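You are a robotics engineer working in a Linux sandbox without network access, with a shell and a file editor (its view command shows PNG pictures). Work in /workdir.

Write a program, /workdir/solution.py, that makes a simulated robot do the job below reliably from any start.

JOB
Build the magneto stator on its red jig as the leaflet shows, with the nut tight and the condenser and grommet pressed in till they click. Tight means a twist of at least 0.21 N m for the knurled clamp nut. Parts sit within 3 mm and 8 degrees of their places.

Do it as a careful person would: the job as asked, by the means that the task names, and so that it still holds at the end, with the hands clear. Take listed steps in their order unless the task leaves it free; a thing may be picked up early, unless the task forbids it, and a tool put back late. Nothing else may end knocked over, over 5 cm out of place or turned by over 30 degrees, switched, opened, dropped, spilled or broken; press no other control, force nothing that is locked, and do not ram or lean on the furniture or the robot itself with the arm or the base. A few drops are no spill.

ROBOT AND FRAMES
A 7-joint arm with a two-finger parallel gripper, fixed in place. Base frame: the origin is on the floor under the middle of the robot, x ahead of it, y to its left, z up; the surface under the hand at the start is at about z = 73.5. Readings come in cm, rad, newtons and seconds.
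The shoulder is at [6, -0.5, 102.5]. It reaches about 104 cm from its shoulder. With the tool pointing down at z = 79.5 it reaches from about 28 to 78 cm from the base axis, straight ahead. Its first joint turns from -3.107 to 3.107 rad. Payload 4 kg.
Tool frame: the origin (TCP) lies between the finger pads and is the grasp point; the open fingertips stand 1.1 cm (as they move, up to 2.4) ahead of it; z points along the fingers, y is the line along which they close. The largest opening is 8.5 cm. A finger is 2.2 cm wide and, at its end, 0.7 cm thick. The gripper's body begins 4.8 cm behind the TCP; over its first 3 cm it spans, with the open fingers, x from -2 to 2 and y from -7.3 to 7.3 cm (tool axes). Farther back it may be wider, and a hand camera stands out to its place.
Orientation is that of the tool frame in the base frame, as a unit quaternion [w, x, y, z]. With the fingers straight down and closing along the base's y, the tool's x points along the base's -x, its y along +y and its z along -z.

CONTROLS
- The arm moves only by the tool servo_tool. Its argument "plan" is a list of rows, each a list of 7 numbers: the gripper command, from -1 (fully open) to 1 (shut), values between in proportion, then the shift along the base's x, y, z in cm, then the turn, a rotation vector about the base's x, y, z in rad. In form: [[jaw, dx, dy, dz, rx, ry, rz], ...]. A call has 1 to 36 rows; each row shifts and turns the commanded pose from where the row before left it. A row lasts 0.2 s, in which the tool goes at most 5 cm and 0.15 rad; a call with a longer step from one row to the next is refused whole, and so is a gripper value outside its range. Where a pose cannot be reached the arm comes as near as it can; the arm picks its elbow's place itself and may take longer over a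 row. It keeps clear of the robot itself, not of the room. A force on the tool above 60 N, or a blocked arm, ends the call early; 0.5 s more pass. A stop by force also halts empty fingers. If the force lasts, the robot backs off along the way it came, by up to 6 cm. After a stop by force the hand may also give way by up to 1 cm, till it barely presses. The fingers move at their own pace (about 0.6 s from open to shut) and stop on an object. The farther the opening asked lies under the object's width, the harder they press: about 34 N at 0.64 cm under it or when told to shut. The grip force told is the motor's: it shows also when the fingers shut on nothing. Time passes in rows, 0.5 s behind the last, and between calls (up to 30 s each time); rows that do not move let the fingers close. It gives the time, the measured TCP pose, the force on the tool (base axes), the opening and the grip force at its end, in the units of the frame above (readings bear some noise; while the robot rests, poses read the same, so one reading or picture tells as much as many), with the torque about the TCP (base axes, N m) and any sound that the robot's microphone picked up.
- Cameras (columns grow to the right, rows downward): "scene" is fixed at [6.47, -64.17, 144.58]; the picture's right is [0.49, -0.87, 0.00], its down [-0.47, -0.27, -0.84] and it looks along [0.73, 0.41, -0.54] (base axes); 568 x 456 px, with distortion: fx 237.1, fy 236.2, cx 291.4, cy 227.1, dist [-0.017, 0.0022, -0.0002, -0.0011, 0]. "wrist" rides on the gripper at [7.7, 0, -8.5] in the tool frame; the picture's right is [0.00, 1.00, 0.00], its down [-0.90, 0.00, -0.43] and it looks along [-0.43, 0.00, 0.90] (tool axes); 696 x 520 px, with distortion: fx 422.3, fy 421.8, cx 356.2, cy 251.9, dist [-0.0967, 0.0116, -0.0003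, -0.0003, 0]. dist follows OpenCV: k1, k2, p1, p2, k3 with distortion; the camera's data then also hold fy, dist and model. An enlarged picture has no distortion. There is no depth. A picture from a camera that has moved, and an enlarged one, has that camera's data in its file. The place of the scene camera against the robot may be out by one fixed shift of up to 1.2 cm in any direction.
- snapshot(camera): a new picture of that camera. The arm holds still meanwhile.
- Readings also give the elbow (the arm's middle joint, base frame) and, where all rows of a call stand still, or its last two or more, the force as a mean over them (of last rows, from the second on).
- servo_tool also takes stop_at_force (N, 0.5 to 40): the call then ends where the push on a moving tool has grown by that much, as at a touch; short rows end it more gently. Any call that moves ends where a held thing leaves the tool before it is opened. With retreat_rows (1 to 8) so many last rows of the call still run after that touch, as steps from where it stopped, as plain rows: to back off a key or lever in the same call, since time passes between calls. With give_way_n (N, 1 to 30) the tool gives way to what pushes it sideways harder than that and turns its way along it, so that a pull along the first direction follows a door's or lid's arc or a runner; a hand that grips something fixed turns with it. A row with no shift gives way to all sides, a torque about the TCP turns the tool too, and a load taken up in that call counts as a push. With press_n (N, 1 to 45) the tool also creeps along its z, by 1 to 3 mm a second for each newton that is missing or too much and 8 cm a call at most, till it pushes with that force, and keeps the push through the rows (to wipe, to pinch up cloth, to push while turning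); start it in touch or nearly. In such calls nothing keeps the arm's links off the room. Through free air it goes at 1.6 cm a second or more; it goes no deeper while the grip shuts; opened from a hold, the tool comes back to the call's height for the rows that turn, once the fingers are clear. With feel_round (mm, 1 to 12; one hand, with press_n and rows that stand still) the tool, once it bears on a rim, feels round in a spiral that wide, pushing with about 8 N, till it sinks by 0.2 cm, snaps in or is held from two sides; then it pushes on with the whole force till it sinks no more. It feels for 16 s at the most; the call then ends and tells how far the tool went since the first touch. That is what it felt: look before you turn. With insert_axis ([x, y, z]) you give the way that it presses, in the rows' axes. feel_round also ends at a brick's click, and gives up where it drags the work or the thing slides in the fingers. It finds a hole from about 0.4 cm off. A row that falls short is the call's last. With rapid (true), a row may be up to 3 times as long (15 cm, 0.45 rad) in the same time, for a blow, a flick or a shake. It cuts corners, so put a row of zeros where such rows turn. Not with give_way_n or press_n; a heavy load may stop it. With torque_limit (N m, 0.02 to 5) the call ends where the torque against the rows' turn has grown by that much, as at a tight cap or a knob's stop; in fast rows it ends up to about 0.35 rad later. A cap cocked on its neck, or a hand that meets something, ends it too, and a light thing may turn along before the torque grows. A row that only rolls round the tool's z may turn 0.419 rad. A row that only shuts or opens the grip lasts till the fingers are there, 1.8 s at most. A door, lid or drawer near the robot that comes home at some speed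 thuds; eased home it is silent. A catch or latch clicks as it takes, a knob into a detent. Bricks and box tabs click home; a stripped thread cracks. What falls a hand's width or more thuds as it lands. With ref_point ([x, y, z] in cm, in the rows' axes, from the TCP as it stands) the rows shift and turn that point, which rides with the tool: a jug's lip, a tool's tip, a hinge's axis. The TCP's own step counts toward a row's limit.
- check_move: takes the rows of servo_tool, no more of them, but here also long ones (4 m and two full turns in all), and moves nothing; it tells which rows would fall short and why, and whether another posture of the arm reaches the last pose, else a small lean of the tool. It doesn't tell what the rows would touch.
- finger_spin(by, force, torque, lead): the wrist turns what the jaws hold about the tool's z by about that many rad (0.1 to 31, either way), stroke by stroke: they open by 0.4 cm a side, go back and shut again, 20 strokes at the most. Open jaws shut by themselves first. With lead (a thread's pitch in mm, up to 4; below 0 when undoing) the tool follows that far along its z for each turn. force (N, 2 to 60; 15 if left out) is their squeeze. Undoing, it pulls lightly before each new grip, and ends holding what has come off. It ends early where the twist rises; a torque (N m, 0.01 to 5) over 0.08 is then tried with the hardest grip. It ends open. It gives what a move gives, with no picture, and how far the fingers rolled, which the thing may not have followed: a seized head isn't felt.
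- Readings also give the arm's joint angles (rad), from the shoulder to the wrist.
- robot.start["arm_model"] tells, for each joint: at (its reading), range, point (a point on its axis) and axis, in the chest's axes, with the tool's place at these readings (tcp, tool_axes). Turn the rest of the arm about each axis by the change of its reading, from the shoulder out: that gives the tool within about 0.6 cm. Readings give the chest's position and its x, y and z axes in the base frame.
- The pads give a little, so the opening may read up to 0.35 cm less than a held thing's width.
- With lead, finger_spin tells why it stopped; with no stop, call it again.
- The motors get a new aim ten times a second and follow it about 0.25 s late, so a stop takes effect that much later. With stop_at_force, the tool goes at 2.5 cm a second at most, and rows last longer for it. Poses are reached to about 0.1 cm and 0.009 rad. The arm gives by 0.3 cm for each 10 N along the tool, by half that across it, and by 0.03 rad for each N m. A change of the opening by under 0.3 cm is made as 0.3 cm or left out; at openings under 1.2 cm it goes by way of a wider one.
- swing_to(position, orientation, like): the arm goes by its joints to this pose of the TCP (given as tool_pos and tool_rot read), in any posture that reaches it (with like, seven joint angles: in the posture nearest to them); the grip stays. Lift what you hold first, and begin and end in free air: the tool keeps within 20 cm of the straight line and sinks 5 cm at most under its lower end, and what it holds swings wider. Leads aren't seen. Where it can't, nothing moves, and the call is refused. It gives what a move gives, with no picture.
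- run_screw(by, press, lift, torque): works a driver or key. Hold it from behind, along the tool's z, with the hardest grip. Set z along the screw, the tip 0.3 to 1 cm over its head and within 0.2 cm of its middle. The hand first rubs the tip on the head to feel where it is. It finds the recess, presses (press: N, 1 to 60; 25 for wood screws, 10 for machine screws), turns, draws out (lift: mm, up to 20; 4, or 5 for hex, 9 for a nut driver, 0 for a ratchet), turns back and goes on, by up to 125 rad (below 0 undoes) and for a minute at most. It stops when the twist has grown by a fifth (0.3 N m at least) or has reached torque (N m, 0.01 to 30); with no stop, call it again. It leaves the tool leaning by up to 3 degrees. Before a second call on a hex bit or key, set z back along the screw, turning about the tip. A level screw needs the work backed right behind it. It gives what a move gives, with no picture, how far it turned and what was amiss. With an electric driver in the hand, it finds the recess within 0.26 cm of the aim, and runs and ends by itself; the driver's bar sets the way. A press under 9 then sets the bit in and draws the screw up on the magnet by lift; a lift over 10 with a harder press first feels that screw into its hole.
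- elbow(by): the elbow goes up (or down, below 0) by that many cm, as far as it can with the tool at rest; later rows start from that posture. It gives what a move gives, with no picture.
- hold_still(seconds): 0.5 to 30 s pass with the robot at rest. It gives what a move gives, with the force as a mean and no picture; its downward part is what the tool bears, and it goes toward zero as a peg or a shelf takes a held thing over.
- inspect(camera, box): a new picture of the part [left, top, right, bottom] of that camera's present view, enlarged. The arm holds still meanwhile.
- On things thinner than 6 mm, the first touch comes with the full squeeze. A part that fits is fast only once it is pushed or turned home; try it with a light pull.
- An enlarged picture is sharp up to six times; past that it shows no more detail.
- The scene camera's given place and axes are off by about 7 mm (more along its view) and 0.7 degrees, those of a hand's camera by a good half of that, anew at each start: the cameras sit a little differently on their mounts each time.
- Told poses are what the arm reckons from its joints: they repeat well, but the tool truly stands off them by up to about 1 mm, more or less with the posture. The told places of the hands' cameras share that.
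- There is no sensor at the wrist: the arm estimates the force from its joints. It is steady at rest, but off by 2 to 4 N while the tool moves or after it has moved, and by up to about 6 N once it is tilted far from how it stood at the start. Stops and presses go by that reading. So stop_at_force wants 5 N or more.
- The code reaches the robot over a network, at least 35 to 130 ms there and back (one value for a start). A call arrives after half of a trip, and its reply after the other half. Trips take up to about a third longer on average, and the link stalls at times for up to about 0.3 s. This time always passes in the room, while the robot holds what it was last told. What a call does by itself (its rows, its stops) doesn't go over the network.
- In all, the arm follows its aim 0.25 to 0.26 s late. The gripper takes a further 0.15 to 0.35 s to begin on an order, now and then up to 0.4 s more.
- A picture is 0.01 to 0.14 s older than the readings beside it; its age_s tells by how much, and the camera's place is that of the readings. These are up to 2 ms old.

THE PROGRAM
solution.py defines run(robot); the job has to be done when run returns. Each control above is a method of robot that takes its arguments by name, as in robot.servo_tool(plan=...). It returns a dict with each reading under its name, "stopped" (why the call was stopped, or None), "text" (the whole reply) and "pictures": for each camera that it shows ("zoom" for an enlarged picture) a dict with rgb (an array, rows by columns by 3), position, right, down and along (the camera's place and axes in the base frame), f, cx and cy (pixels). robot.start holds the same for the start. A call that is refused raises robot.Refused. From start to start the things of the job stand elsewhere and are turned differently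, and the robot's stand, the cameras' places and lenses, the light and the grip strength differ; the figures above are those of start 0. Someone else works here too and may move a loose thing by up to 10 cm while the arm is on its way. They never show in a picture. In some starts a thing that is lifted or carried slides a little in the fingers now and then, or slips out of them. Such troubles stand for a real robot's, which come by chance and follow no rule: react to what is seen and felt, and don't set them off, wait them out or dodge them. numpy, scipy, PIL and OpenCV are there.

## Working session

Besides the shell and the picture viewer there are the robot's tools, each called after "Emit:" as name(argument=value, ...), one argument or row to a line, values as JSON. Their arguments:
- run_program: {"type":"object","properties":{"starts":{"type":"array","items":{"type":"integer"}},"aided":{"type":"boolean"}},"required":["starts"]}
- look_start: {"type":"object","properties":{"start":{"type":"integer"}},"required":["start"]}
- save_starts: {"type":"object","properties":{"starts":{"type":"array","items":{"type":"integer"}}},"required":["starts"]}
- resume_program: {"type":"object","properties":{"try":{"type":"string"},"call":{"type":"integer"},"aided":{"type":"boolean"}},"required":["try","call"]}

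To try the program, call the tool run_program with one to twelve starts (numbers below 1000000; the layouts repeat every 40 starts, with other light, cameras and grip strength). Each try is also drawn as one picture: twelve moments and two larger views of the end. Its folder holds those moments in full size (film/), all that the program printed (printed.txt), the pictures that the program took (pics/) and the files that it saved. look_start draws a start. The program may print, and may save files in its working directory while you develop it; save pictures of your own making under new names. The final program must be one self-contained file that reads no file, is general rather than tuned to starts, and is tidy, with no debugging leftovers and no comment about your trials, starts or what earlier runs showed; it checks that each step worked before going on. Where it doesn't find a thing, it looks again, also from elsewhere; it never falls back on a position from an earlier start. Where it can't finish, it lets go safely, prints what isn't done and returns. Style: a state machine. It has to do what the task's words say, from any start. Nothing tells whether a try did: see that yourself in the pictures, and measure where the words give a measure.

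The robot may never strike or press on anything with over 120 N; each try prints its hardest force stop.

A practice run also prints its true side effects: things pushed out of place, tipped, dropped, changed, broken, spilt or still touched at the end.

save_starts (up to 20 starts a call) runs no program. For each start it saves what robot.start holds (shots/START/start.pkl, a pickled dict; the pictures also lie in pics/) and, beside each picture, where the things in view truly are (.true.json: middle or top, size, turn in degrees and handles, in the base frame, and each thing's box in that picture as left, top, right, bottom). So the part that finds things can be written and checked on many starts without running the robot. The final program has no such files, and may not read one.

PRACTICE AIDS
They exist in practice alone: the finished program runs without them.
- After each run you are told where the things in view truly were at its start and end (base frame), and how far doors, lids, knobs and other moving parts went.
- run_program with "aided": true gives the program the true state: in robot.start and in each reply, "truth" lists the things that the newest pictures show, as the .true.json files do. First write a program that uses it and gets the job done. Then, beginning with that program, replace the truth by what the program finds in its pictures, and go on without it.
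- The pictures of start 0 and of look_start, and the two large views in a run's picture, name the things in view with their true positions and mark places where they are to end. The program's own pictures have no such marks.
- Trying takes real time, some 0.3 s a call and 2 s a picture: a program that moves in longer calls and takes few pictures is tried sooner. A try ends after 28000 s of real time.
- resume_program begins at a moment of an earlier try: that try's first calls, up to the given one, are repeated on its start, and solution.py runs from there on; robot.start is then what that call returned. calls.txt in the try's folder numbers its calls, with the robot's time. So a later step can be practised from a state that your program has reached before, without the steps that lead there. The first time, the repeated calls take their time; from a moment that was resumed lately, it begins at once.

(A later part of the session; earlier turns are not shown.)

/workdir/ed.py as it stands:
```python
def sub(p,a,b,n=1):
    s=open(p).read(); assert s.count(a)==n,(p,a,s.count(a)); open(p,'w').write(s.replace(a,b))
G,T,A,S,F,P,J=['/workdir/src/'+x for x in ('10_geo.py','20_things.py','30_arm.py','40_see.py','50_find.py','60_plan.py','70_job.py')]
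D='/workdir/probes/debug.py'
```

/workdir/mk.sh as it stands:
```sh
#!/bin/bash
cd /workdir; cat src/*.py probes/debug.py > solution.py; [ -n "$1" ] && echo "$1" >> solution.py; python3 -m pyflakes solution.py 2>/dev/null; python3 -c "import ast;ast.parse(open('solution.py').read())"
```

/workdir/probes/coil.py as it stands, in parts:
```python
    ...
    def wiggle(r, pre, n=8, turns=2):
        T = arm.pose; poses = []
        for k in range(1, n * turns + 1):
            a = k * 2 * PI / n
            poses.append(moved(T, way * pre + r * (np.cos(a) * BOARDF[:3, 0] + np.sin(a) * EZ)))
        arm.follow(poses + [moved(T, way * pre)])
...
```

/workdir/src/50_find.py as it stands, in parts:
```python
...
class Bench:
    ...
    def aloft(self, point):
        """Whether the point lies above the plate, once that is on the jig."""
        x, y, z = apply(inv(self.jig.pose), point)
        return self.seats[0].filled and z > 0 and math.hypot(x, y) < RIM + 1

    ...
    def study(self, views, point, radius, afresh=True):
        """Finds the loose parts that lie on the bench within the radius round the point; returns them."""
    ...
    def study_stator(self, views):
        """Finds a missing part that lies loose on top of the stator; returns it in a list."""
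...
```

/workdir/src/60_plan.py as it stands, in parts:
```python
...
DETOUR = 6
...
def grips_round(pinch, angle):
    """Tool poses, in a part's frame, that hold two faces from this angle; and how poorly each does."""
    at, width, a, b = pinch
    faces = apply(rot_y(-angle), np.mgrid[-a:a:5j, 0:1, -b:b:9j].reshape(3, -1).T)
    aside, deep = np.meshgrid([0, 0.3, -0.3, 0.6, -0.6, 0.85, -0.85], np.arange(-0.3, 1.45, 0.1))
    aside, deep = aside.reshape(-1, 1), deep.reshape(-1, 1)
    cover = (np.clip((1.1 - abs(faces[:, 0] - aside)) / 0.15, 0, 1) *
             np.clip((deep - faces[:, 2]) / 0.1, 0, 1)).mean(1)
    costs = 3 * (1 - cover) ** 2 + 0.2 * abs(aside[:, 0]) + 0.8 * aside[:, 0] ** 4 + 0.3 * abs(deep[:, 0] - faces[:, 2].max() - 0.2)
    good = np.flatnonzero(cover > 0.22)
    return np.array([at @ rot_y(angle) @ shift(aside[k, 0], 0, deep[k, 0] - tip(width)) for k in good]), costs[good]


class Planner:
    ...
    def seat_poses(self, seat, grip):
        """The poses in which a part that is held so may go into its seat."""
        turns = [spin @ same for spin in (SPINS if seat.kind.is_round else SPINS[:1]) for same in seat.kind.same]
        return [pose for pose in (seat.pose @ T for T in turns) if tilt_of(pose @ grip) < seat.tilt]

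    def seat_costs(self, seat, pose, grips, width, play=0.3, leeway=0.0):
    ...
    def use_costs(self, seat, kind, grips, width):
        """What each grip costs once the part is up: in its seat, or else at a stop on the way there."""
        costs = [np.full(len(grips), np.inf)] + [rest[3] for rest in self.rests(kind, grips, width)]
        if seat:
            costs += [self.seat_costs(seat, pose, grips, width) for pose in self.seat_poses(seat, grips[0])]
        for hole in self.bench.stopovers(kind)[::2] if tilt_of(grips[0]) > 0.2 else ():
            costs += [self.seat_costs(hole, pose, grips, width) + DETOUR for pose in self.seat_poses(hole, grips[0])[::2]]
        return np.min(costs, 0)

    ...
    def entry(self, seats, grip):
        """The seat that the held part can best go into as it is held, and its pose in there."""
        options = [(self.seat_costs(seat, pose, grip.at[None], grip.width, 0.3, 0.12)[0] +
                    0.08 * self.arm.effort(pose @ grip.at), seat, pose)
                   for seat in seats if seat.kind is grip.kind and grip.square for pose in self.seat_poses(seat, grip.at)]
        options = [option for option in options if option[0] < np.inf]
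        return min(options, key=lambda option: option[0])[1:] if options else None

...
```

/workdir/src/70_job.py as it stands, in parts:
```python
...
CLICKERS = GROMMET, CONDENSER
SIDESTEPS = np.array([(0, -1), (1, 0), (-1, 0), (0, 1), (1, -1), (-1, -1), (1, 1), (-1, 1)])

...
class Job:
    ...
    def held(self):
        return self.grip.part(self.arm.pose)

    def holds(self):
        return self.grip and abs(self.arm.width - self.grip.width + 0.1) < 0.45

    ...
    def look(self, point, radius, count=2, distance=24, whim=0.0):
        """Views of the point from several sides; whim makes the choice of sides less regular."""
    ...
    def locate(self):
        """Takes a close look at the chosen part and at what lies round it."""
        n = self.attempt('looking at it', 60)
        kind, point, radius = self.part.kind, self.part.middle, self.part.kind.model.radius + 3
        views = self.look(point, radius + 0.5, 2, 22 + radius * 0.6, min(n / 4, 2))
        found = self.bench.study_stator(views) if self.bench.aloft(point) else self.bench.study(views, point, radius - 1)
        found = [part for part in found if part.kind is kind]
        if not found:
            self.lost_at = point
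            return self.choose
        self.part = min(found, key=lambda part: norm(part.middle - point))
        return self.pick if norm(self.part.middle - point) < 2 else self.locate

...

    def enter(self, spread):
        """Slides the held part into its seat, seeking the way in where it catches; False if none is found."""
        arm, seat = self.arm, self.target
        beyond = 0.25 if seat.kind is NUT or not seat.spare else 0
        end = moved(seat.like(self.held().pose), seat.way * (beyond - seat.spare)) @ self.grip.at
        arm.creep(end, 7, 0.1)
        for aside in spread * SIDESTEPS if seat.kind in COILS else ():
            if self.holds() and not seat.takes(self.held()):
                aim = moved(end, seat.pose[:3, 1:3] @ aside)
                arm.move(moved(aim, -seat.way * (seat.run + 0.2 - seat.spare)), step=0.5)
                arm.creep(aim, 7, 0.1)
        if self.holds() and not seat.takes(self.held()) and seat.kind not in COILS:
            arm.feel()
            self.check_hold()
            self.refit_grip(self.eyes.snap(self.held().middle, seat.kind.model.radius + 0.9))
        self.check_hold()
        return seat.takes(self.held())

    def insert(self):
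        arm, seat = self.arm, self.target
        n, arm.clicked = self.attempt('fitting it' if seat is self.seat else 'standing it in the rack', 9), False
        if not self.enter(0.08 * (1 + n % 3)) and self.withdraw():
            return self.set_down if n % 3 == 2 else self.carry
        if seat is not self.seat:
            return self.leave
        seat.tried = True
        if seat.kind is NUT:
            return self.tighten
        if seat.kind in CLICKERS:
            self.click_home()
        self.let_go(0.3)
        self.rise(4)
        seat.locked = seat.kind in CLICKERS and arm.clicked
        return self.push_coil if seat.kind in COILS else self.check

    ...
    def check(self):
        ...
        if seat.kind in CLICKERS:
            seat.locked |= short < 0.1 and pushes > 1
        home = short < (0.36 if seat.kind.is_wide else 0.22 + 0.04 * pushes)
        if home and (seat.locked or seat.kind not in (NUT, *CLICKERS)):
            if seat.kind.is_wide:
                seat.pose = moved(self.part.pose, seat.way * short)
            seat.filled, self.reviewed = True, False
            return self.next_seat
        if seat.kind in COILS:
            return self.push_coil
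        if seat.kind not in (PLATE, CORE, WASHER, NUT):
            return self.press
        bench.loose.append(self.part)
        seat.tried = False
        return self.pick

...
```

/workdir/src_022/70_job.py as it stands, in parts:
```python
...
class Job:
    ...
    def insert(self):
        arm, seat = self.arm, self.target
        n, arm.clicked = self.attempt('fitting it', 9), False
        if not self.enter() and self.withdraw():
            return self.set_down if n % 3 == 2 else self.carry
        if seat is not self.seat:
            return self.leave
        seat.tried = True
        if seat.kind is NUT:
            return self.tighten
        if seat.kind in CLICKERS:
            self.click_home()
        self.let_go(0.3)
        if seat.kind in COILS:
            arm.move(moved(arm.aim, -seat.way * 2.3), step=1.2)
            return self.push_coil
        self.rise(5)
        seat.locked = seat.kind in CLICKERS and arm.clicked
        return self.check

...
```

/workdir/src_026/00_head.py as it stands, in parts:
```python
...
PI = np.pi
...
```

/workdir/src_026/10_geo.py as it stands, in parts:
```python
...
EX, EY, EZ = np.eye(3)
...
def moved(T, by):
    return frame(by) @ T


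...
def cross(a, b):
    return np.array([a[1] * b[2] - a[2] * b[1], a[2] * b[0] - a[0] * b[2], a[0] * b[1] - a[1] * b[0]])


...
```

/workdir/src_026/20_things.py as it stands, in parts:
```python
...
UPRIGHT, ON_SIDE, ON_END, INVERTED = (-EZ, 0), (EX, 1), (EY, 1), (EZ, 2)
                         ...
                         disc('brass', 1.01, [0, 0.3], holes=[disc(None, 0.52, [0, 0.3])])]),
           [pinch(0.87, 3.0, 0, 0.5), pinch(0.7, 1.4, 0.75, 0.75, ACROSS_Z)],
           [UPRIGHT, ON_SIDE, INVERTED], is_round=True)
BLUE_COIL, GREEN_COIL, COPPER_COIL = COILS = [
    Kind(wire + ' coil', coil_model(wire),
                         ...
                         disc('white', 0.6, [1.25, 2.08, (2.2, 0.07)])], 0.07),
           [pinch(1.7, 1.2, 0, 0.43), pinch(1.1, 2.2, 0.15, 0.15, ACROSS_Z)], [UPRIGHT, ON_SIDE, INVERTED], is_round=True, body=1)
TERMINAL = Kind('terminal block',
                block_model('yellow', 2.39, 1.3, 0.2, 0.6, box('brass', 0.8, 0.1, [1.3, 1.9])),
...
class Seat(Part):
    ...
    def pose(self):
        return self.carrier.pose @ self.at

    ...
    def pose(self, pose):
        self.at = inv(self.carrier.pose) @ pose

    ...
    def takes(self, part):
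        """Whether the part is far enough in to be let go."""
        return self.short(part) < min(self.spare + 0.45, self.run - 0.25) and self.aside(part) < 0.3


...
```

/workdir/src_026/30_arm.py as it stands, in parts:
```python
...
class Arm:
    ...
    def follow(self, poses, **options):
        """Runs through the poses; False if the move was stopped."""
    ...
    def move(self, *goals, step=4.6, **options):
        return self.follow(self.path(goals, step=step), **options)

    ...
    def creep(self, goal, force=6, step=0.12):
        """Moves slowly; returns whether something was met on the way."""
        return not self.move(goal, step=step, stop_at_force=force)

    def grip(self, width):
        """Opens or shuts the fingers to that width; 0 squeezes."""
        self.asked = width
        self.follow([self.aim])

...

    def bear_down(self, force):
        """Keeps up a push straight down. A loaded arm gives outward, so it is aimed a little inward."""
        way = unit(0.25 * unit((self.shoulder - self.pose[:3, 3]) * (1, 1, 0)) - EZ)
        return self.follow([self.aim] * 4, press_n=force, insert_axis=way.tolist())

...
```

```bash
cd /workdir && cat > e1.py <<'EOF'
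from ed import *
sub(A,'''    def bear_down(self''','''    def wiggle(self, way):
        """Circles twice about a level direction while leaning lightly along it."""
        middle = moved(self.aim, 0.08 * way)
        ring = [moved(middle, 0.16 * (np.cos(a) * cross(EZ, way) + np.sin(a) * EZ)) for a in np.arange(16) * PI / 4]
        self.follow(ring + [middle])

    def bear_down(self''')
sub(J,'SIDESTEPS = np.array([(0, -1), (1, 0), (-1, 0), (0, 1), (1, -1), (-1, -1), (1, 1), (-1, 1)])','SIDESTEPS = 0.22 * np.array([(0, 0), (0, -1), (1, 0), (-1, 0), (0, 1)])')
sub(J,'''    def enter(self, spread):''','''    def work_on(self, end):
        """Wiggles a coil that has caught on its pole's tip; failing that, starts afresh a little to each side."""
        arm, seat = self.arm, self.target
        for aside, again in product(SIDESTEPS, (False, True)):
            if not self.holds() or seat.takes(self.held()):
                break
            if aside.any() and not again:
                aim = moved(end, seat.pose[:3, 1:3] @ aside)
                arm.move(moved(aim, -seat.way * (seat.run + 0.2 - seat.spare)), step=0.5)
                if not arm.creep(aim, 7, 0.1):
                    break
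            arm.wiggle(seat.way)
            arm.creep(moved(arm.aim, seat.way * ((end - arm.aim)[:3, 3] @ seat.way)), 7, 0.1)

    def enter(self):''')
sub(J,'''        for aside in spread * SIDESTEPS if seat.kind in COILS else ():
            if self.holds() and not seat.takes(self.held()):
                aim = moved(end, seat.pose[:3, 1:3] @ aside)
                arm.move(moved(aim, -seat.way * (seat.run + 0.2 - seat.spare)), step=0.5)
                arm.creep(aim, 7, 0.1)
        if self.holds() and not seat.takes(self.held()) and seat.kind not in COILS:
''','''        if seat.kind in COILS:
            self.work_on(end)
        elif self.holds() and not seat.takes(self.held()):
''')
sub(J,"self.enter(0.08 * (1 + n % 3))","self.enter()")
EOF
python3 e1.py; ./mk.sh; awk 'length>120{print FILENAME": "FNR": "length}' src/*.py; ./ev.sh 024_start2{1,2,3,4,5,6,7,8,9} 024_start30 025_start3{1,2,4,5,7,8,9} 025_start40
```

```text
src/20_things.py: 136: 130
src/60_plan.py: 30: 132
src/60_plan.py: 98: 122
src/60_plan.py: 174: 122
src/70_job.py: 262: 121
024_start21 | 704 peg clpyaivlpyaik | 1028 gromme clplcSclpyai<snap>k | 1083 conden clpyDvlpyDvlpyai<snap>k
024_start22 | 425 blue c clpyDvlpyaiuk | 540 copper clpyDvlpyD[REC left the fingers]cSclpyDvlpyaiuk | 766 copper clpyDvlpyaiuk | 845 peg clpyaivlpyaivlpyaivlpyaik | 1181 pickup clpyDvlpyaik | 1280 conden clpyDvlpyDvlpyai<snap>k
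024_start23 | 0  jb[REC can; nothing moved]jbV | 515 copper clp[REC left the fingers]cSclpyDvlpyDvlpyaiyaiuk | 765 copper clpyDvlpyaiuk | 901 peg clpyaivlpyaik | 964 peg clpyaivlpyaivlpyaivlpyaik | 1263 pickup clcSclpyaik | 1307 gromme clpyai~k | 1353 conden clpyDvlpyDvlpyai<snap><pop>kP<snap>k
024_start24 | 407 blue c clpyaiu[REC fingers met something]kcSclpyDvlpyDvlpyaiuk | 620 copper clpyDvlpyDvlpyaiuk | 722 copper clpyDvlpyaiuk | 992 peg clplcSclpyaik | 1083 peg clpyaivlpyayaivlpyaik | 1185 peg clpyDvlpyaivlpyaik | 1285 termin clpyDvlpyaik | 1420 conden clp[REC left the fingers]cSclpyDvlpyDvlpyai<snap>k
024_start25 | 400 blue c clpyDvlpy[REC left the fingers]cSclpyaiuk | 916 peg cSVclpyaik | 1065 gromme clpyDvlpyai<snap>k | 1130 conden clpyDvlpyai<snap>k
024_start26 | 51 back p clpy[REC left the fingers]cSclpyaik | 677 copper clpyaiyaiuk | 822 peg clpyayaivlpyaik | 1110 pickup clpyDvlpyaik | 1210 conden clpyDvlpyai<snap>k
024_start27 | 494 copper clpyDvlpyaiuk | 613 copper clpyDvlpyaiuk | 742 peg clpyDvlpyai~yai~yDvlpyai~vlpyayaivlpyaik | 996 peg clpyaivlpyaik | 1056 peg clpyayaivlpyaik | 1195 termin clpyDvlpyaik | 1293 gromme clpyDvlpyDvlpyDvlpyDvlpyai<snap>k | 1433 conden clpyDvlpyai<snap>k
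024_start28 | 508 copper clpyDvlpyDvlpyaiuk | 731 copper clpyDvlpyDvlpyaiuk | 1034 peg cScSclpyayaDvlpyayaivlpyaik | 1276 conden clpyDvlpyDvlpyai<snap>k
024_start29 | 121 core clpyaikpyaikpyaikp[REC left the fingers]cSTcSVcSVcSTcSVcScScS[REC did not arrive]cSTcSVcScScScS[REC did not arrive]cScSTcSV[GIV searching the bench]
024_start30 | 114 core clpllpyaik | 434 blue c clpyDvlpyaiuk | 556 copper clpyDvlpyDvlpyaiuk | 667 copper clpyDvlpyaiuk | 1182 gromme clpyDvlpyDvlpyDvlpyai<snap>k | 1311 conden clp[REC left the fingers]cSclpyDvlpyai<snap>k
025_start31 | 194 nut clpy *[REC nut test drop]kcSclpyDvlpyDvlpyaitk | 652 copper clpyDvlpyDvlpyaiuk | 756 copper clpyDvlpyaiuk | 878 copper clpy *[REC coil test drop]cSTclpyaiuk | 1044 peg clpyayaivlpyaik | 1116 peg clpy *[REC peg test drop]cSclpMclpyaik | 1198 peg clpMclpyaivlpyaivlpyaivlpyaivlpyaivlpyaik | 1385 peg clpMclpyaivlpyaivlpyaik | 1487 peg clpMclpMclpMclpMclpMclpMclpMclpMclpMclpMclpMclpMclpM[GIV to grip it]
025_start32 | 446 blue c clpy *[REC coil test drop]cSTclpyaiuk | 715 copper clpy *[REC coil test drop]cSTclpyaiyaiyaiuk | 943 peg clpy *[REC peg test drop]kcSclpyDvlpyaivlpyaivlpyaivlpyaivlpyaik | 1175 peg clpyaivlpyaivlpyaik | 1300 peg clpy *[REC peg test drop]k | 1332 peg clpy *[REC peg test drop]k | 1462 conden clpyDvlpyai<snap>k
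025_start34 | 48 back p clpllpyaik | 178 washer clpyDvlpy *[REC washer test drop]kcSTcSVcSTcSkcS[GIV at searching everywhere]
025_start35 | 206 nut clpy *[REC nut test drop]cSTclpyDvlpyaitk | 578 copper clpyDvlpyDvlpyaiuk | 683 copper clpyDvlpyDvlpy *[REC coil test drop]cSTclpyaiuk | 878 copper clpyDvlpy *[REC coil test drop]cSclpyDvlpyaiuk | 1014 peg clpyaivlpyaivlpyaik | 1145 peg clpyaivlpyaik | 1281 peg cSVclpy *[REC peg test drop]kPkcSclp[REC left the fingers]cSclpyDvlpyaivlpyaivlpyaik | 1627 gromme clpy *[REC grommet test drop]cSTclcSTclpyai<snap>k | 1716 conden clpyDvlpyDvlpyai<snap>k
025_start37 | 428 blue c clpy *[REC coil test drop]cSTclp[REC left the fingers]cSTclpyDvlpyDvlpyaiuk | 633 green  clpyDvlpyaiuk | 720 copper clpyDvlpy *[REC coil test drop]cSTclpyaiuk | 918 copper clpyDvlpyaiuk | 1038 peg clpyaivlpyaik | 1099 peg clpyaivlpyaivlpyaivlpyaivlpyaivlpy *[REC peg test drop]kcSTclpyDvlpyaivlpyaivlpyaivlpyaivlpyai[GIV at fitting it]D
025_start38 | 193 nut clpllpyaitk | 425 blue c clpMlpyaivclpyDvlplpyDvlpyaiuk | 578 green  clpy *[REC coil test drop]cSTclpyaiuk | 677 copper clpyDvlpyDvlpy *[REC coil test drop]cSclpyDvlpyaiuk | 835 copper clpy *[REC coil test drop]cSclpyDvlpyDvlpyaiuk | 966 copper clpyDvlpyaiuk | 1037 copper clpy *[REC coil test drop]cSTclpyaiuk | 1190 peg clpyaivlpyaik | 1318 peg clpyaivlpyaik | 1484 gromme clpyDvlpyai<snap>k | 1552 conden clpyDvlpy *[REC condenser test drop]kcSTcSVcSTcSkcS[GIV at searching everywhere]
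025_start39 | 49 back p clpllpyaik | 474 green  clpy *[REC coil test drop]cSTclpyaiuk | 568 copper clpyDvlpyaiuk | 645 copper clpy<thud>[REC left the fingers]cSclpyaiuk | 762 copper clpy *[REC coil test drop]cSTclpyaiuk | 899 peg clpy *[REC peg test drop]kcSclpyDvlpyaivlpyaik | 1112 peg clpy[REC left the fingers]cSclpyDvlpyaivlpyaivlpyaik | 1266 peg clpy *[REC peg test drop]k | 1329 pickup clpyDvlpyDvlpyaik | 1419 gromme clpyai~<snap>k | 1474 conden clplpyDvlpy *[REC condenser test drop]cSclpyDvlpyDvlpyai<snap>k
025_start40 | 162 washer clpy *[REC washer test drop]k | 190 nut clpyDvlpyaitk | 539 copper clpyDvlpyaiuk | 616 copper clpyDvlpyaiuk | 740 copper clpy *[REC coil test drop]cSclpyDvlpyaiuk | 939 peg clpy *[REC peg test drop]k | 974 peg clpy *[REC peg test drop]kcSclpyaivlpyaik | 1226 gromme clpyDvlpyDvlpyai<snap>k | 1326 conden clpyDvlpyDvlpy *[REC condenser test drop]kcSTcSVclcSTcSTcSkcS[GIV at searching everywhere]
```

```bash
cd /workdir && cat > e1.py <<'EOF'
from ed import *
sub(T,"ACROSS_Z)], [UPRIGHT, ON_SIDE, INVERTED], is_round=True, body=1)\nTERMINAL","ACROSS_Z)],\n           [UPRIGHT, ON_SIDE, INVERTED], is_round=True, body=1)\nTERMINAL")
sub(P,"0.8 * aside[:, 0] ** 4 + 0.3 * abs(deep[:, 0] - faces[:, 2].max() - 0.2)","0.8 * aside[:, 0] ** 4\n    costs += 0.3 * abs(deep[:, 0] - faces[:, 2].max() - 0.2)")
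sub(P,"costs += [self.seat_costs(hole, pose, grips, width) + DETOUR for pose in self.seat_poses(hole, grips[0])[::2]]","costs += [self.seat_costs(hole, pose, grips, width) + DETOUR\n                      for pose in self.seat_poses(hole, grips[0])[::2]]")
sub(P,"for seat in seats if seat.kind is grip.kind and grip.square for pose in self.seat_poses(seat, grip.at)]","for seat in seats if seat.kind is grip.kind and grip.square\n                   for pose in self.seat_poses(seat, grip.at)]")
sub(J,"""        views = self.look(point, radius + 0.5, 2, 22 + radius * 0.6, min(n / 4, 2))
        found = self.bench.study_stator(views) if self.bench.aloft(point) else self.bench.study(views, point, radius - 1)
""","""        bench, views = self.bench, self.look(point, radius + 0.5, 2, 22 + radius * 0.6, min(n / 4, 2))
        found = bench.study_stator(views) if bench.aloft(point) else bench.study(views, point, radius - 1)
""")
EOF
python3 e1.py; ./mk.sh; awk 'length>120{print FILENAME": "FNR": "length}' src/*.py; rm -rf src_033; cp -r src src_033; df -h /workdir | tail -1
```

```text
/dev/vda        252G  3.6G   78G   5% /
```

Emit:
run_program(
  starts=[84,69,80,81,82,83,85,87,89,90],
)

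```text
start 84: the program ran to its end; ended at 1288 s after 651 calls; force stops 0; side effects: none; picture: runs/033_start84/film.png
truly, at the start (base frame, cm): stator back plate middle [65.0, 35.5, 75.1], turned -90.0 degrees; six pole core middle [45.3, 28.0, 75.3], turned 58.0 degrees; thick clamp washer middle [51.5, 39.5, 75.5], turned -90.0 degrees; green charge coil middle [56.7, -2.7, 75.6], turned -81.0 degrees; copper lighting coil middle [41.3, 3.4, 74.6], turned 170.0 degrees; white locking peg middle [48.2, 10.7, 75.6], turned 48.0 degrees; copper lighting coil middle [65.3, -22.5, 74.6], turned -153.0 degrees; white locking peg middle [46.7, 16.6, 75.6], turned 128.0 degrees; blue battery coil middle [47.1, -8.8, 75.6], turned 71.0 degrees; copper lighting coil middle [57.0, -7.5, 75.6], turned -90.0 degrees; white locking peg middle [50.9, -20.3, 74.6], turned 103.0 degrees; copper lighting coil middle [51.0, -9.9, 75.6], turned -13.0 degrees; white locking peg middle [61.5, -22.1, 74.6], turned 22.0 degrees; black pulse pickup middle [73.0, -7.4, 75.3], turned 159.0 degrees; yellow terminal block middle [70.4, 22.1, 75.4], turned 147.0 degrees; knurled clamp nut middle [42.5, 8.0, 74.2], turned -91.0 degrees
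truly, at the end (base frame, cm): stator back plate middle [58.1, 12.0, 78.3], turned -91.0 degrees; six pole core middle [58.1, 12.0, 79.9], turned 30.0 degrees; thick clamp washer middle [58.1, 12.0, 81.1], turned -118.0 degrees; green charge coil middle [58.1, 8.6, 79.4], turned -90.0 degrees; white locking peg middle [62.3, 9.5, 79.8], turned 93.0 degrees; copper lighting coil middle [55.1, 10.3, 79.4], turned -150.0 degrees; white locking peg middle [62.4, 14.4, 79.8], turned -147.0 degrees; copper lighting coil middle [61.0, 10.2, 79.4], turned -30.0 degrees; white locking peg middle [53.9, 14.5, 79.8], turned -67.0 degrees; blue battery coil middle [58.1, 15.4, 79.4], turned 90.0 degrees; white locking peg middle [58.1, 16.9, 79.8], turned -52.0 degrees; copper lighting coil middle [61.0, 13.7, 79.4], turned -150.0 degrees; white locking peg middle [53.8, 9.6, 79.8], turned 135.0 degrees; copper lighting coil middle [55.1, 13.7, 79.4], turned -30.0 degrees; white locking peg middle [58.1, 7.1, 79.8], turned -57.0 degrees; black pulse pickup middle [64.2, 11.9, 78.8], turned 89.0 degrees
The stator is built.
filled 20 sim 1288 real 2498 cpu 163

start 69: the program ran to its end; ended at 1468 s after 778 calls; force stops 0; side effects: none; picture: runs/033_start69/film.png
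truly, at the start (base frame, cm): stator back plate middle [65.0, 20.5, 75.1], turned -90.0 degrees; six pole core middle [47.8, 15.0, 75.5], turned 160.0 degrees; thick clamp washer middle [51.5, 24.5, 75.5], turned -90.0 degrees; green charge coil middle [43.8, -4.9, 74.6], turned 24.0 degrees; white locking peg middle [54.7, -20.1, 75.6], turned -78.0 degrees; copper lighting coil middle [47.4, -0.6, 75.6], turned 125.0 degrees; white locking peg middle [46.9, -17.5, 75.6], turned -96.0 degrees; copper lighting coil middle [49.0, -30.0, 75.6], turned -134.0 degrees; white locking peg middle [45.5, -11.8, 74.6], turned -55.0 degrees; blue battery coil middle [55.7, -33.1, 75.6], turned -129.0 degrees; white locking peg middle [72.9, -22.5, 75.6], turned 71.0 degrees; copper lighting coil middle [75.8, -19.3, 74.3], turned -25.0 degrees; white locking peg middle [65.2, -37.2, 74.6], turned -114.0 degrees; copper lighting coil middle [55.9, -24.5, 75.6], turned 3.0 degrees; white locking peg middle [70.8, -32.4, 75.6], turned 54.0 degrees; black pulse pickup middle [71.1, 0.6, 75.3], turned 132.0 degrees
truly, at the end (base frame, cm): stator back plate middle [58.0, -3.0, 78.3], turned -90.0 degrees; six pole core middle [58.0, -3.0, 79.9], turned 150.0 degrees; thick clamp washer middle [58.0, -3.0, 81.1], turned -122.0 degrees; green charge coil middle [58.1, -6.4, 79.4], turned 90.0 degrees; white locking peg middle [62.3, -0.5, 79.8], turned -13.0 degrees; copper lighting coil middle [55.1, -1.2, 79.4], turned 150.0 degrees; white locking peg middle [53.8, -5.4, 79.8], turned 177.0 degrees; copper lighting coil middle [55.1, -4.7, 79.4], turned -150.0 degrees; white locking peg middle [53.8, -0.5, 79.8], turned -96.0 degrees; blue battery coil middle [58.1,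 0.4, 79.4], turned -90.0 degrees; white locking peg middle [58.1, 1.9, 79.8], turned 43.0 degrees; copper lighting coil middle [61.0, -1.3, 79.4], turned 30.0 degrees; white locking peg middle [62.2, -5.5, 79.8], turned -69.0 degrees; copper lighting coil middle [61.0, -4.8, 79.4], turned -30.0 degrees; white locking peg middle [58.0, -7.9, 79.8], turned -31.0 degrees; black pulse pickup middle [64.1, -3.1, 78.8], turned -90.0 degrees
The stator is built.
filled 20 sim 1468 real 2924 cpu 201

start 80: the program ran to its end; ended at 1412 s after 736 calls; force stops 0; side effects: none; picture: runs/033_start80/film.png
truly, at the start (base frame, cm): stator back plate middle [70.0, 25.5, 75.1], turned -90.0 degrees; six pole core middle [55.1, 19.9, 75.5], turned 85.0 degrees; thick clamp washer middle [56.5, 29.5, 75.5], turned -90.0 degrees; green charge coil middle [60.3, -11.6, 75.6], turned -90.0 degrees; white locking peg middle [57.1, -14.6, 75.6], turned -150.0 degrees; copper lighting coil middle [49.4, -14.2, 74.6], turned 106.0 degrees; white locking peg middle [52.9, 11.3, 75.6], turned -145.0 degrees; copper lighting coil middle [52.7, -32.8, 74.9], turned 176.0 degrees; white locking peg middle [60.8, -6.3, 75.6], turned 53.0 degrees; blue battery coil middle [52.0, -18.6, 75.6], turned 33.0 degrees; copper lighting coil middle [78.2, 4.2, 75.6], turned -74.0 degrees; white locking peg middle [73.6, -25.1, 75.6], turned 35.0 degrees; copper lighting coil middle [62.6, -28.2, 75.6], turned 83.0 degrees; white locking peg middle [58.4, -28.8, 75.6], turned -10.0 degrees; black pulse pickup middle [73.2, -11.1, 75.3], turned -65.0 degrees; yellow terminal block middle [62.1, -21.3, 75.4], turned -28.0 degrees
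truly, at the end (base frame, cm): stator back plate middle [63.0, 2.0, 78.3], turned -90.0 degrees; six pole core middle [63.0, 2.0, 79.9], turned 90.0 degrees; thick clamp washer middle [63.0, 2.0, 81.1], turned -110.0 degrees; green charge coil middle [63.0, -1.4, 79.4], turned -90.0 degrees; white locking peg middle [58.8, -0.4, 79.8], turned 60.0 degrees; copper lighting coil middle [60.1, 0.3, 79.4], turned -150.0 degrees; white locking peg middle [58.8, 4.5, 79.8], turned -28.0 degrees; copper lighting coil middle [66.0, 3.7, 79.4], turned 30.0 degrees; white locking peg middle [67.3, 4.5, 79.8], turned 165.0 degrees; blue battery coil middle [63.0, 5.4, 79.4], turned 90.0 degrees; white locking peg middle [63.0, 6.9, 79.8], turned -118.0 degrees; copper lighting coil middle [60.1, 3.8, 79.4], turned -30.0 degrees; white locking peg middle [67.2, -0.5, 79.8], turned 1.0 degrees; copper lighting coil middle [66.0, 0.2, 79.4], turned 148.0 degrees; white locking peg middle [63.0, -2.9, 79.8], turned -33.0 degrees; black pulse pickup middle [69.1, 2.0, 78.8], turned -90.0 degrees
The stator is built.
filled 20 sim 1412 real 2782 cpu 170

start 81: the program ran to its end; ended at 1327 s after 646 calls; force stops 0; side effects: none; picture: runs/033_start81/film.png
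truly, at the start (base frame, cm): stator back plate middle [65.0, 30.5, 75.1], turned -90.0 degrees; six pole core middle [45.4, 24.2, 75.3], turned 29.0 degrees; thick clamp washer middle [51.5, 34.5, 75.5], turned -90.0 degrees; green charge coil middle [44.2, -11.2, 74.3], turned -97.0 degrees; white locking peg middle [59.5, -1.4, 75.6], turned 16.0 degrees; copper lighting coil middle [41.3, -6.8, 74.6], turned -36.0 degrees; white locking peg middle [43.4, 11.5, 74.6], turned -128.0 degrees; copper lighting coil middle [47.7, -23.8, 75.6], turned 65.0 degrees; white locking peg middle [55.0, 14.7, 75.6], turned -67.0 degrees; blue battery coil middle [54.1, -18.7, 75.6], turned 167.0 degrees; white locking peg middle [73.8, -16.2, 74.6], turned -109.0 degrees; copper lighting coil middle [57.0, -12.5, 75.6], turned -90.0 degrees; white locking peg middle [50.7, -16.6, 75.6], turned 69.0 degrees; copper lighting coil middle [72.1, -26.6, 74.6], turned 49.0 degrees; white locking peg middle [60.7, -23.5, 75.6], turned -5.0 degrees; black pulse pickup middle [72.7, 16.7, 75.3], turned 50.0 degrees
truly, at the end (base frame, cm): stator back plate middle [58.0, 7.0, 78.3], turned -90.0 degrees; six pole core middle [58.0, 7.0, 79.9], turned -30.0 degrees; thick clamp washer middle [58.0, 7.0, 81.1], turned -114.0 degrees; green charge coil middle [58.1, 3.6, 79.4], turned 90.0 degrees; white locking peg middle [62.3, 9.5, 79.8], turned 112.0 degrees; copper lighting coil middle [55.1, 8.7, 79.4], turned -30.0 degrees; white locking peg middle [53.8, 9.5, 79.8], turned 26.0 degrees; copper lighting coil middle [61.0, 5.3, 79.4], turned 150.0 degrees; white locking peg middle [58.1, 12.0, 79.8], turned -87.0 degrees; blue battery coil middle [58.1, 10.5, 79.4], turned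 -90.0 degrees; white locking peg middle [62.3, 4.6, 79.8], turned -86.0 degrees; copper lighting coil middle [61.0, 8.7, 79.4], turned -150.0 degrees; white locking peg middle [53.8, 4.6, 79.8], turned -78.0 degrees; copper lighting coil middle [55.1, 5.4, 79.4], turned 30.0 degrees; white locking peg middle [58.1, 2.1, 79.8], turned 88.0 degrees; black pulse pickup middle [64.1, 7.0, 78.8], turned -90.0 degrees
The stator is built.
filled 20 sim 1327 real 2650 cpu 155

start 82: the program ran to its end; ended at 1291 s after 656 calls; force stops 0; side effects: none; picture: runs/033_start82/film.png
truly, at the start (base frame, cm): stator back plate middle [65.0, 40.5, 75.1], turned -90.0 degrees; six pole core middle [42.3, 39.5, 75.0], turned -101.0 degrees; thick clamp washer middle [51.5, 44.5, 75.5], turned -90.0 degrees; green charge coil middle [43.4, 20.0, 74.3], turned -179.0 degrees; white locking peg middle [43.5, 26.4, 74.6], turned -95.0 degrees; copper lighting coil middle [51.8, 5.7, 75.6], turned 37.0 degrees; white locking peg middle [44.3, 11.1, 74.6], turned -106.0 degrees; copper lighting coil middle [44.5, -5.7, 74.6], turned -180.0 degrees; white locking peg middle [44.5, 8.1, 74.6], turned 67.0 degrees; blue battery coil middle [48.3, -8.7, 75.6], turned -123.0 degrees; white locking peg middle [68.3, 2.3, 75.6], turned 176.0 degrees; copper lighting coil middle [70.0, 21.4, 75.6], turned 6.0 degrees; white locking peg middle [57.0, -12.7, 75.6], turned 126.0 degrees; copper lighting coil middle [46.9, -13.5, 75.6], turned 50.0 degrees; white locking peg middle [51.6, -15.5, 74.6], turned 74.0 degrees; black pulse pickup middle [72.8, 4.6, 75.3], turned 33.0 degrees
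truly, at the end (base frame, cm): stator back plate middle [58.0, 17.0, 78.3], turned -90.0 degrees; six pole core middle [58.0, 17.0, 79.9], turned -151.0 degrees; thick clamp washer middle [58.0, 16.9, 81.1], turned -109.0 degrees; green charge coil middle [58.0, 13.5, 79.4], turned -91.0 degrees; white locking peg middle [53.8, 19.5, 79.8], turned 59.0 degrees; copper lighting coil middle [61.0, 18.6, 79.4], turned 29.0 degrees; white locking peg middle [58.1, 21.9, 79.8], turned -52.0 degrees; copper lighting coil middle [55.0, 15.3, 79.4], turned -151.0 degrees; white locking peg middle [53.7, 14.6, 79.8], turned 72.0 degrees; blue battery coil middle [58.1, 20.4, 79.4], turned -91.0 degrees; white locking peg middle [62.3, 19.3, 79.8], turned -63.0 degrees; copper lighting coil middle [55.1, 18.7, 79.4], turned -31.0 degrees; white locking peg middle [57.9, 12.0, 79.8], turned -147.0 degrees; copper lighting coil middle [60.9, 15.2, 79.4], turned 149.0 degrees; white locking peg middle [62.2, 14.4, 79.8], turned 119.0 degrees; black pulse pickup middle [64.2, 16.9, 78.8], turned -90.0 degrees
The stator is built.
filled 20 sim 1291 real 2366 cpu 164

start 83: the program ran to its end; ended at 1476 s after 752 calls; force stops 0; side effects: none; picture: runs/033_start83/film.png
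truly, at the start (base frame, cm): stator back plate middle [65.0, 20.5, 75.1], turned -90.0 degrees; six pole core middle [52.8, 11.0, 75.5], turned -90.0 degrees; thick clamp washer middle [51.5, 24.5, 75.5], turned -90.0 degrees; green charge coil middle [55.9, -14.5, 75.6], turned -5.0 degrees; white locking peg middle [49.6, -9.1, 75.6], turned 174.0 degrees; copper lighting coil middle [65.8, 2.2, 75.6], turned 5.0 degrees; white locking peg middle [62.2, -12.1, 75.6], turned 47.0 degrees; copper lighting coil middle [45.5, -35.5, 74.6], turned 71.0 degrees; white locking peg middle [66.4, 6.2, 75.6], turned -49.0 degrees; blue battery coil middle [57.7, -34.5, 75.6], turned 82.0 degrees; copper lighting coil middle [57.7, -25.2, 75.6], turned -173.0 degrees; white locking peg middle [65.2, -28.9, 75.6], turned -11.0 degrees; copper lighting coil middle [63.3, -37.9, 74.9], turned -5.0 degrees; white locking peg middle [50.0, -26.4, 75.6], turned 48.0 degrees; black pulse pickup middle [71.0, -9.9, 75.3], turned -25.0 degrees; yellow terminal block middle [72.8, 1.0, 75.4], turned -45.0 degrees
truly, at the end (base frame, cm): stator back plate middle [58.0, -3.0, 78.3], turned -90.0 degrees; six pole core middle [58.0, -3.0, 79.9], turned -90.0 degrees; thick clamp washer middle [58.0, -3.0, 81.1], turned -128.0 degrees; green charge coil middle [58.0, -6.4, 79.4], turned 90.0 degrees; white locking peg middle [53.8, -0.6, 79.8], turned -136.0 degrees; copper lighting coil middle [55.1, -4.8, 79.4], turned -150.0 degrees; white locking peg middle [62.3, -0.6, 79.8], turned -25.0 degrees; copper lighting coil middle [55.1, -1.3, 79.4], turned 150.0 degrees; white locking peg middle [58.0, 1.9, 79.8], turned 40.0 degrees; blue battery coil middle [58.0, 0.4, 79.4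], turned 90.0 degrees; white locking peg middle [58.0, -7.9, 79.8], turned 57.0 degrees; copper lighting coil middle [61.0, -4.8, 79.4], turned 150.0 degrees; white locking peg middle [62.3, -5.5, 79.8], turned -36.0 degrees; copper lighting coil middle [61.0, -1.3, 79.4], turned 30.0 degrees; white locking peg middle [53.8, -5.4, 79.8], turned 52.0 degrees; black pulse pickup middle [64.2, -3.1, 78.8], turned 90.0 degrees
The stator is built.
filled 20 sim 1476 real 2900 cpu 205

start 85: the program ran to its end; ended at 1379 s after 708 calls; force stops 0; side effects: none; picture: runs/033_start85/film.png
truly, at the start (base frame, cm): stator back plate middle [65.0, 20.5, 75.1], turned -90.0 degrees; six pole core middle [44.9, 10.9, 75.3], turned -103.0 degrees; thick clamp washer middle [51.5, 24.5, 75.5], turned -90.0 degrees; green charge coil middle [43.3, -13.4, 74.3], turned -173.0 degrees; white locking peg middle [59.5, 8.9, 75.6], turned -105.0 degrees; copper lighting coil middle [58.8, -21.5, 75.6], turned 65.0 degrees; white locking peg middle [42.8, -8.8, 74.6], turned 88.0 degrees; copper lighting coil middle [58.7, -28.0, 75.6], turned 136.0 degrees; white locking peg middle [67.3, -18.7, 75.6], turned -170.0 degrees; blue battery coil middle [58.6, -37.4, 74.6], turned 78.0 degrees; white locking peg middle [63.0, -24.8, 76.0], turned -90.0 degrees; copper lighting coil middle [73.4, 1.5, 75.6], turned 139.0 degrees; white locking peg middle [73.2, -33.7, 75.6], turned -165.0 degrees; copper lighting coil middle [43.2, -24.4, 74.3], turned 27.0 degrees; white locking peg middle [59.9, -33.5, 75.6], turned 156.0 degrees; black pulse pickup middle [68.6, -5.7, 75.3], turned 12.0 degrees
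truly, at the end (base frame, cm): stator back plate middle [58.0, -3.0, 78.3], turned -90.0 degrees; six pole core middle [58.0, -3.0, 79.9], turned -150.0 degrees; thick clamp washer middle [58.0, -3.0, 81.1], turned -127.0 degrees; green charge coil middle [58.0, -6.4, 79.4], turned -90.0 degrees; white locking peg middle [62.3, -0.5, 79.8], turned -78.0 degrees; copper lighting coil middle [55.0, -4.6, 79.4], turned 29.0 degrees; white locking peg middle [53.8, -0.5, 79.8], turned -76.0 degrees; copper lighting coil middle [61.0, -4.7, 79.4], turned 150.0 degrees; white locking peg middle [58.1, 1.9, 79.8], turned 28.0 degrees; blue battery coil middle [58.1, 0.5, 79.4], turned 90.0 degrees; white locking peg middle [53.8, -5.4, 79.8], turned -80.0 degrees; copper lighting coil middle [55.1, -1.2, 79.4], turned 150.0 degrees; white locking peg middle [62.3, -5.5, 79.8], turned -151.0 degrees; copper lighting coil middle [61.0, -1.2, 79.4], turned 30.0 degrees; white locking peg middle [58.0, -7.9, 79.8], turned -86.0 degrees; black pulse pickup middle [64.2, -3.0, 78.8], turned 90.0 degrees
The stator is built.
filled 20 sim 1379 real 2845 cpu 165

start 87: the program ran to its end; ended at 1257 s after 621 calls; force stops 0; side effects: none; picture: runs/033_start87/film.png
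truly, at the start (base frame, cm): stator back plate middle [65.0, 30.5, 75.1], turned -90.0 degrees; six pole core middle [46.6, 22.3, 75.5], turned -154.0 degrees; thick clamp washer middle [51.5, 34.5, 75.5], turned -90.0 degrees; green charge coil middle [43.7, -3.4, 74.6], turned 145.0 degrees; white locking peg middle [41.9, 0.5, 74.6], turned 55.0 degrees; copper lighting coil middle [66.0, -10.5, 75.6], turned 14.0 degrees; white locking peg middle [59.7, -9.1, 75.6], turned 115.0 degrees; copper lighting coil middle [59.5, -22.7, 75.6], turned -19.0 degrees; white locking peg middle [49.8, 2.5, 75.6], turned 99.0 degrees; blue battery coil middle [48.8, -27.3, 74.6], turned -161.0 degrees; copper lighting coil middle [57.0, -12.5, 75.6], turned -90.0 degrees; white locking peg middle [55.4, -26.9, 74.6], turned -84.0 degrees; copper lighting coil middle [67.2, -23.7, 75.6], turned 121.0 degrees; white locking peg middle [52.7, -16.3, 75.6], turned -109.0 degrees; black pulse pickup middle [70.1, 18.1, 75.3], turned -3.0 degrees; yellow terminal block middle [71.4, 12.4, 75.4], turned 170.0 degrees
truly, at the end (base frame, cm): stator back plate middle [58.0, 7.0, 78.3], turned -90.0 degrees; six pole core middle [58.0, 7.0, 79.9], turned -150.0 degrees; thick clamp washer middle [58.0, 7.0, 81.1], turned -120.0 degrees; green charge coil middle [58.1, 3.6, 79.4], turned 90.0 degrees; white locking peg middle [53.8, 4.6, 79.8], turned -61.0 degrees; copper lighting coil middle [61.0, 8.8, 79.4], turned 30.0 degrees; white locking peg middle [53.8, 9.5, 79.8], turned 116.0 degrees; copper lighting coil middle [55.1, 5.3, 79.4], turned 30.0 degrees; white locking peg middle [62.3, 9.5, 79.8], turned -86.0 degrees; blue battery coil middle [58.1, 10.5, 79.4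], turned -90.0 degrees; white locking peg middle [58.1, 11.9, 79.8], turned -144.0 degrees; copper lighting coil middle [55.1, 8.8, 79.4], turned -30.0 degrees; white locking peg middle [62.2, 4.6, 79.8], turned -101.0 degrees; copper lighting coil middle [61.0, 5.3, 79.4], turned 150.0 degrees; white locking peg middle [58.0, 2.1, 79.8], turned -150.0 degrees; black pulse pickup middle [64.1, 7.1, 78.8], turned -90.0 degrees
The stator is built.
filled 20 sim 1257 real 2369 cpu 152

start 89: the program ran to its end; ended at 1418 s after 721 calls; force stops 0; side effects: none; picture: runs/033_start89/film.png
truly, at the start (base frame, cm): stator back plate middle [65.0, 25.5, 75.1], turned -90.0 degrees; six pole core middle [46.2, 17.7, 75.5], turned -81.0 degrees; thick clamp washer middle [51.5, 29.5, 75.5], turned -90.0 degrees; green charge coil middle [41.8, -10.9, 74.6], turned -161.0 degrees; white locking peg middle [59.3, -13.0, 75.6], turned -29.0 degrees; copper lighting coil middle [46.6, -4.7, 75.6], turned 6.0 degrees; white locking peg middle [59.1, -8.7, 75.6], turned 105.0 degrees; copper lighting coil middle [67.2, -31.9, 74.6], turned -128.0 degrees; white locking peg middle [47.2, -9.6, 75.6], turned -112.0 degrees; blue battery coil middle [44.9, -17.6, 74.6], turned 176.0 degrees; white locking peg middle [72.6, -21.5, 75.6], turned -173.0 degrees; copper lighting coil middle [67.9, -20.4, 75.6], turned -172.0 degrees; white locking peg middle [75.1, -30.0, 74.6], turned 53.0 degrees; copper lighting coil middle [59.9, -25.3, 75.6], turned 24.0 degrees; white locking peg middle [48.5, -31.9, 74.6], turned -179.0 degrees; black pulse pickup middle [72.7, -15.7, 75.3], turned 92.0 degrees
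truly, at the end (base frame, cm): stator back plate middle [58.0, 2.0, 78.3], turned -90.0 degrees; six pole core middle [58.1, 2.0, 79.9], turned -90.0 degrees; thick clamp washer middle [58.0, 2.0, 81.1], turned -112.0 degrees; green charge coil middle [58.0, -1.4, 79.4], turned -90.0 degrees; white locking peg middle [58.1, 6.9, 79.8], turned -71.0 degrees; copper lighting coil middle [61.0, 3.7, 79.4], turned 30.0 degrees; white locking peg middle [62.3, 4.4, 79.8], turned -96.0 degrees; copper lighting coil middle [61.0, 0.2, 79.4], turned -30.0 degrees; white locking peg middle [53.9, 4.5, 79.8], turned 119.0 degrees; blue battery coil middle [58.1, 5.4, 79.4], turned -90.0 degrees; white locking peg middle [53.8, -0.5, 79.8], turned -80.0 degrees; copper lighting coil middle [55.1, 3.7, 79.4], turned -30.0 degrees; white locking peg middle [62.3, -0.5, 79.8], turned 25.0 degrees; copper lighting coil middle [55.1, 0.3, 79.4], turned 30.0 degrees; white locking peg middle [58.0, -2.9, 79.8], turned 164.0 degrees; black pulse pickup middle [64.2, 2.0, 78.8], turned -90.0 degrees
The stator is built.
filled 20 sim 1418 real 2908 cpu 181

start 90: the program ran to its end; ended at 1336 s after 677 calls; force stops 0; side effects: none; picture: runs/033_start90/film.png
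truly, at the start (base frame, cm): stator back plate middle [70.0, 30.5, 75.1], turned -90.0 degrees; six pole core middle [57.8, 21.0, 75.5], turned -90.0 degrees; thick clamp washer middle [56.5, 34.5, 75.5], turned -90.0 degrees; green charge coil middle [46.2, -9.7, 74.6], turned 49.0 degrees; white locking peg middle [53.0, 9.1, 75.6], turned 97.0 degrees; copper lighting coil middle [51.7, -2.1, 75.6], turned -177.0 degrees; white locking peg middle [50.4, 15.8, 74.6], turned -31.0 degrees; copper lighting coil middle [55.0, -18.8, 75.6], turned -41.0 degrees; white locking peg middle [64.0, -1.9, 75.6], turned 32.0 degrees; blue battery coil middle [50.1, -25.5, 75.0], turned 119.0 degrees; white locking peg middle [77.7, -7.9, 75.6], turned -110.0 degrees; copper lighting coil middle [73.0, -1.5, 75.6], turned -144.0 degrees; white locking peg middle [59.4, -16.4, 75.6], turned 134.0 degrees; copper lighting coil middle [77.2, -26.7, 74.6], turned -98.0 degrees; white locking peg middle [68.2, -26.3, 74.6], turned 79.0 degrees; black pulse pickup middle [79.5, -2.0, 74.8], turned -168.0 degrees
truly, at the end (base frame, cm): stator back plate middle [63.0, 7.0, 78.3], turned -90.0 degrees; six pole core middle [63.0, 7.0, 79.9], turned -90.0 degrees; thick clamp washer middle [63.0, 7.0, 81.1], turned -124.0 degrees; green charge coil middle [63.0, 3.6, 79.4], turned 90.0 degrees; white locking peg middle [63.0, 11.9, 79.8], turned 34.0 degrees; copper lighting coil middle [60.1, 8.7, 79.4], turned 150.0 degrees; white locking peg middle [58.8, 9.4, 79.8], turned -54.0 degrees; copper lighting coil middle [60.1, 5.2, 79.4], turned 30.0 degrees; white locking peg middle [67.3, 9.4, 79.8], turned 121.0 degrees; blue battery coil middle [63.0, 10.4, 79.4], turned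 -90.0 degrees; white locking peg middle [58.8, 4.5, 79.8], turned 140.0 degrees; copper lighting coil middle [66.0, 8.7, 79.4], turned -150.0 degrees; white locking peg middle [63.1, 2.1, 79.8], turned 54.0 degrees; copper lighting coil middle [66.0, 5.2, 79.4], turned -30.0 degrees; white locking peg middle [67.3, 4.6, 79.8], turned -130.0 degrees; black pulse pickup middle [69.2, 6.9, 78.8], turned -91.0 degrees
The stator is built.
filled 20 sim 1336 real 2518 cpu 157
```

```bash
cd /workdir && ./ev.sh 033_start{84,69,80,81,82,83,85,87,89,90}; for s in 84 69 80 81 82 83 85 87 89 90; do echo "$s: $(grep -c '<pop>\|heard: pop' runs/033_start$s/log.txt) pops; $(grep 'heard' runs/033_start$s/log.txt | sed -E 's/.*heard: ([a-z ,]+).*/\1/' | tr '\n' ';') $(grep torque_limit runs/033_start$s/log.txt | sed -E 's/.*(stopped in row [0-9]+: .{40}).*/\1/' | tail -1)"; done; ls runs/033_start84/film
```

```text
033_start84 | 211 nut clplcSclpyaitk | 785 peg clpyai~k | 1109 gromme clpyDvlpyai<snap>k | 1182 conden clpyDvlpyDvlpyai<snap>k
033_start69 | 115 core clpy[REC left the fingers]kcSclpyaik | 628 copper clpyDvlpyDvlpyaiuk | 1123 termin cSVclpyaik | 1271 conden clpyDvlpyDvlpy[REC left the fingers]cSclpyDvlpyDvlpyai<snap><pop>kP<snap>k
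033_start80 | 204 nut clpyDvlpyaitk | 577 copper clpyDvlpyaiuk | 672 copper clpyD[REC left the fingers]cSclpyaiuk | 1134 gromme clpyDvlpyDvlpyai<snap>k | 1237 conden clpyDvlpyDvlpy[REC left the fingers]cSclpyDvlpyai~<snap>k
033_start81 | 547 green  clpyDvlpyaiukuk | 1201 conden clpyDvlpyDvlpyai~<snap>k
033_start82 | 514 green  clpyDvlpyDvlpyaiuk | 1132 gromme clpyDvlpyai<snap>k | 1208 conden clpyDvlpyai<snap>k
033_start83 | 564 copper clpyDvlpyaiuk | 883 peg clplcSclpyDvlpyaivlpyaik | 1013 peg clpy[REC left the fingers]cSclpyD[REC left the fingers]cSclpyaivlpyaik | 1291 gromme clpyDvlpyai<snap>k | 1369 conden clpyDvlpyDvlpyai<snap>k
033_start85 | 524 green  clplcSclpyDvlpyaiuk | 643 copper clpyDvlpyaiuk | 1002 peg clpyai~k | 1114 termin cSclpyaik | 1189 gromme clpyDvlpyai<snap>k | 1259 conden clpyDvlpyDvlpyai~<snap>k
033_start87 | 765 peg clpyai~k | 1140 conden clpyDvlpyDvlpyai<snap>k
033_start89 | 771 peg clcSclpyDvlpyai~yai~yai~Dvlpyaivlpyaik | 1310 conden clpyDvlpyDvlpyai<snap>k
033_start90 | 722 copper clpyDvlpyaiuk | 1083 pickup clpyDvlpyayDvlpyaik | 1229 conden clpyDvlpyDvlpyai<snap>k
84: 0 pops; snap;snap; stopped in row 7: the torque grew by the amount asked; the
69: 1 pops; snap;snap;pop;snap; stopped in row 3: the torque grew by the amount asked; the
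80: 0 pops; snap;snap; stopped in row 2: the torque grew by the amount asked; the
81: 0 pops; snap;snap; stopped in row 3: the torque grew by the amount asked; the
82: 0 pops; snap;snap; stopped in row 16: the torque grew by the amount asked; the
83: 0 pops; snap;snap; stopped in row 13: the torque grew by the amount asked; the
85: 0 pops; snap;snap; stopped in row 9: the torque grew by the amount asked; the
87: 0 pops; snap;snap; stopped in row 3: the torque grew by the amount asked; the
89: 0 pops; snap;snap; stopped in row 3: the torque grew by the amount asked; the
90: 0 pops; snap;snap; stopped in row 3: the torque grew by the amount asked; the
00_0s.png
01_40s.png
02_89s.png
03_145s.png
04_208s.png
05_301s.png
06_391s.png
07_565s.png
08_779s.png
09_1038s.png
10_1153s.png
11_1288s.png
```

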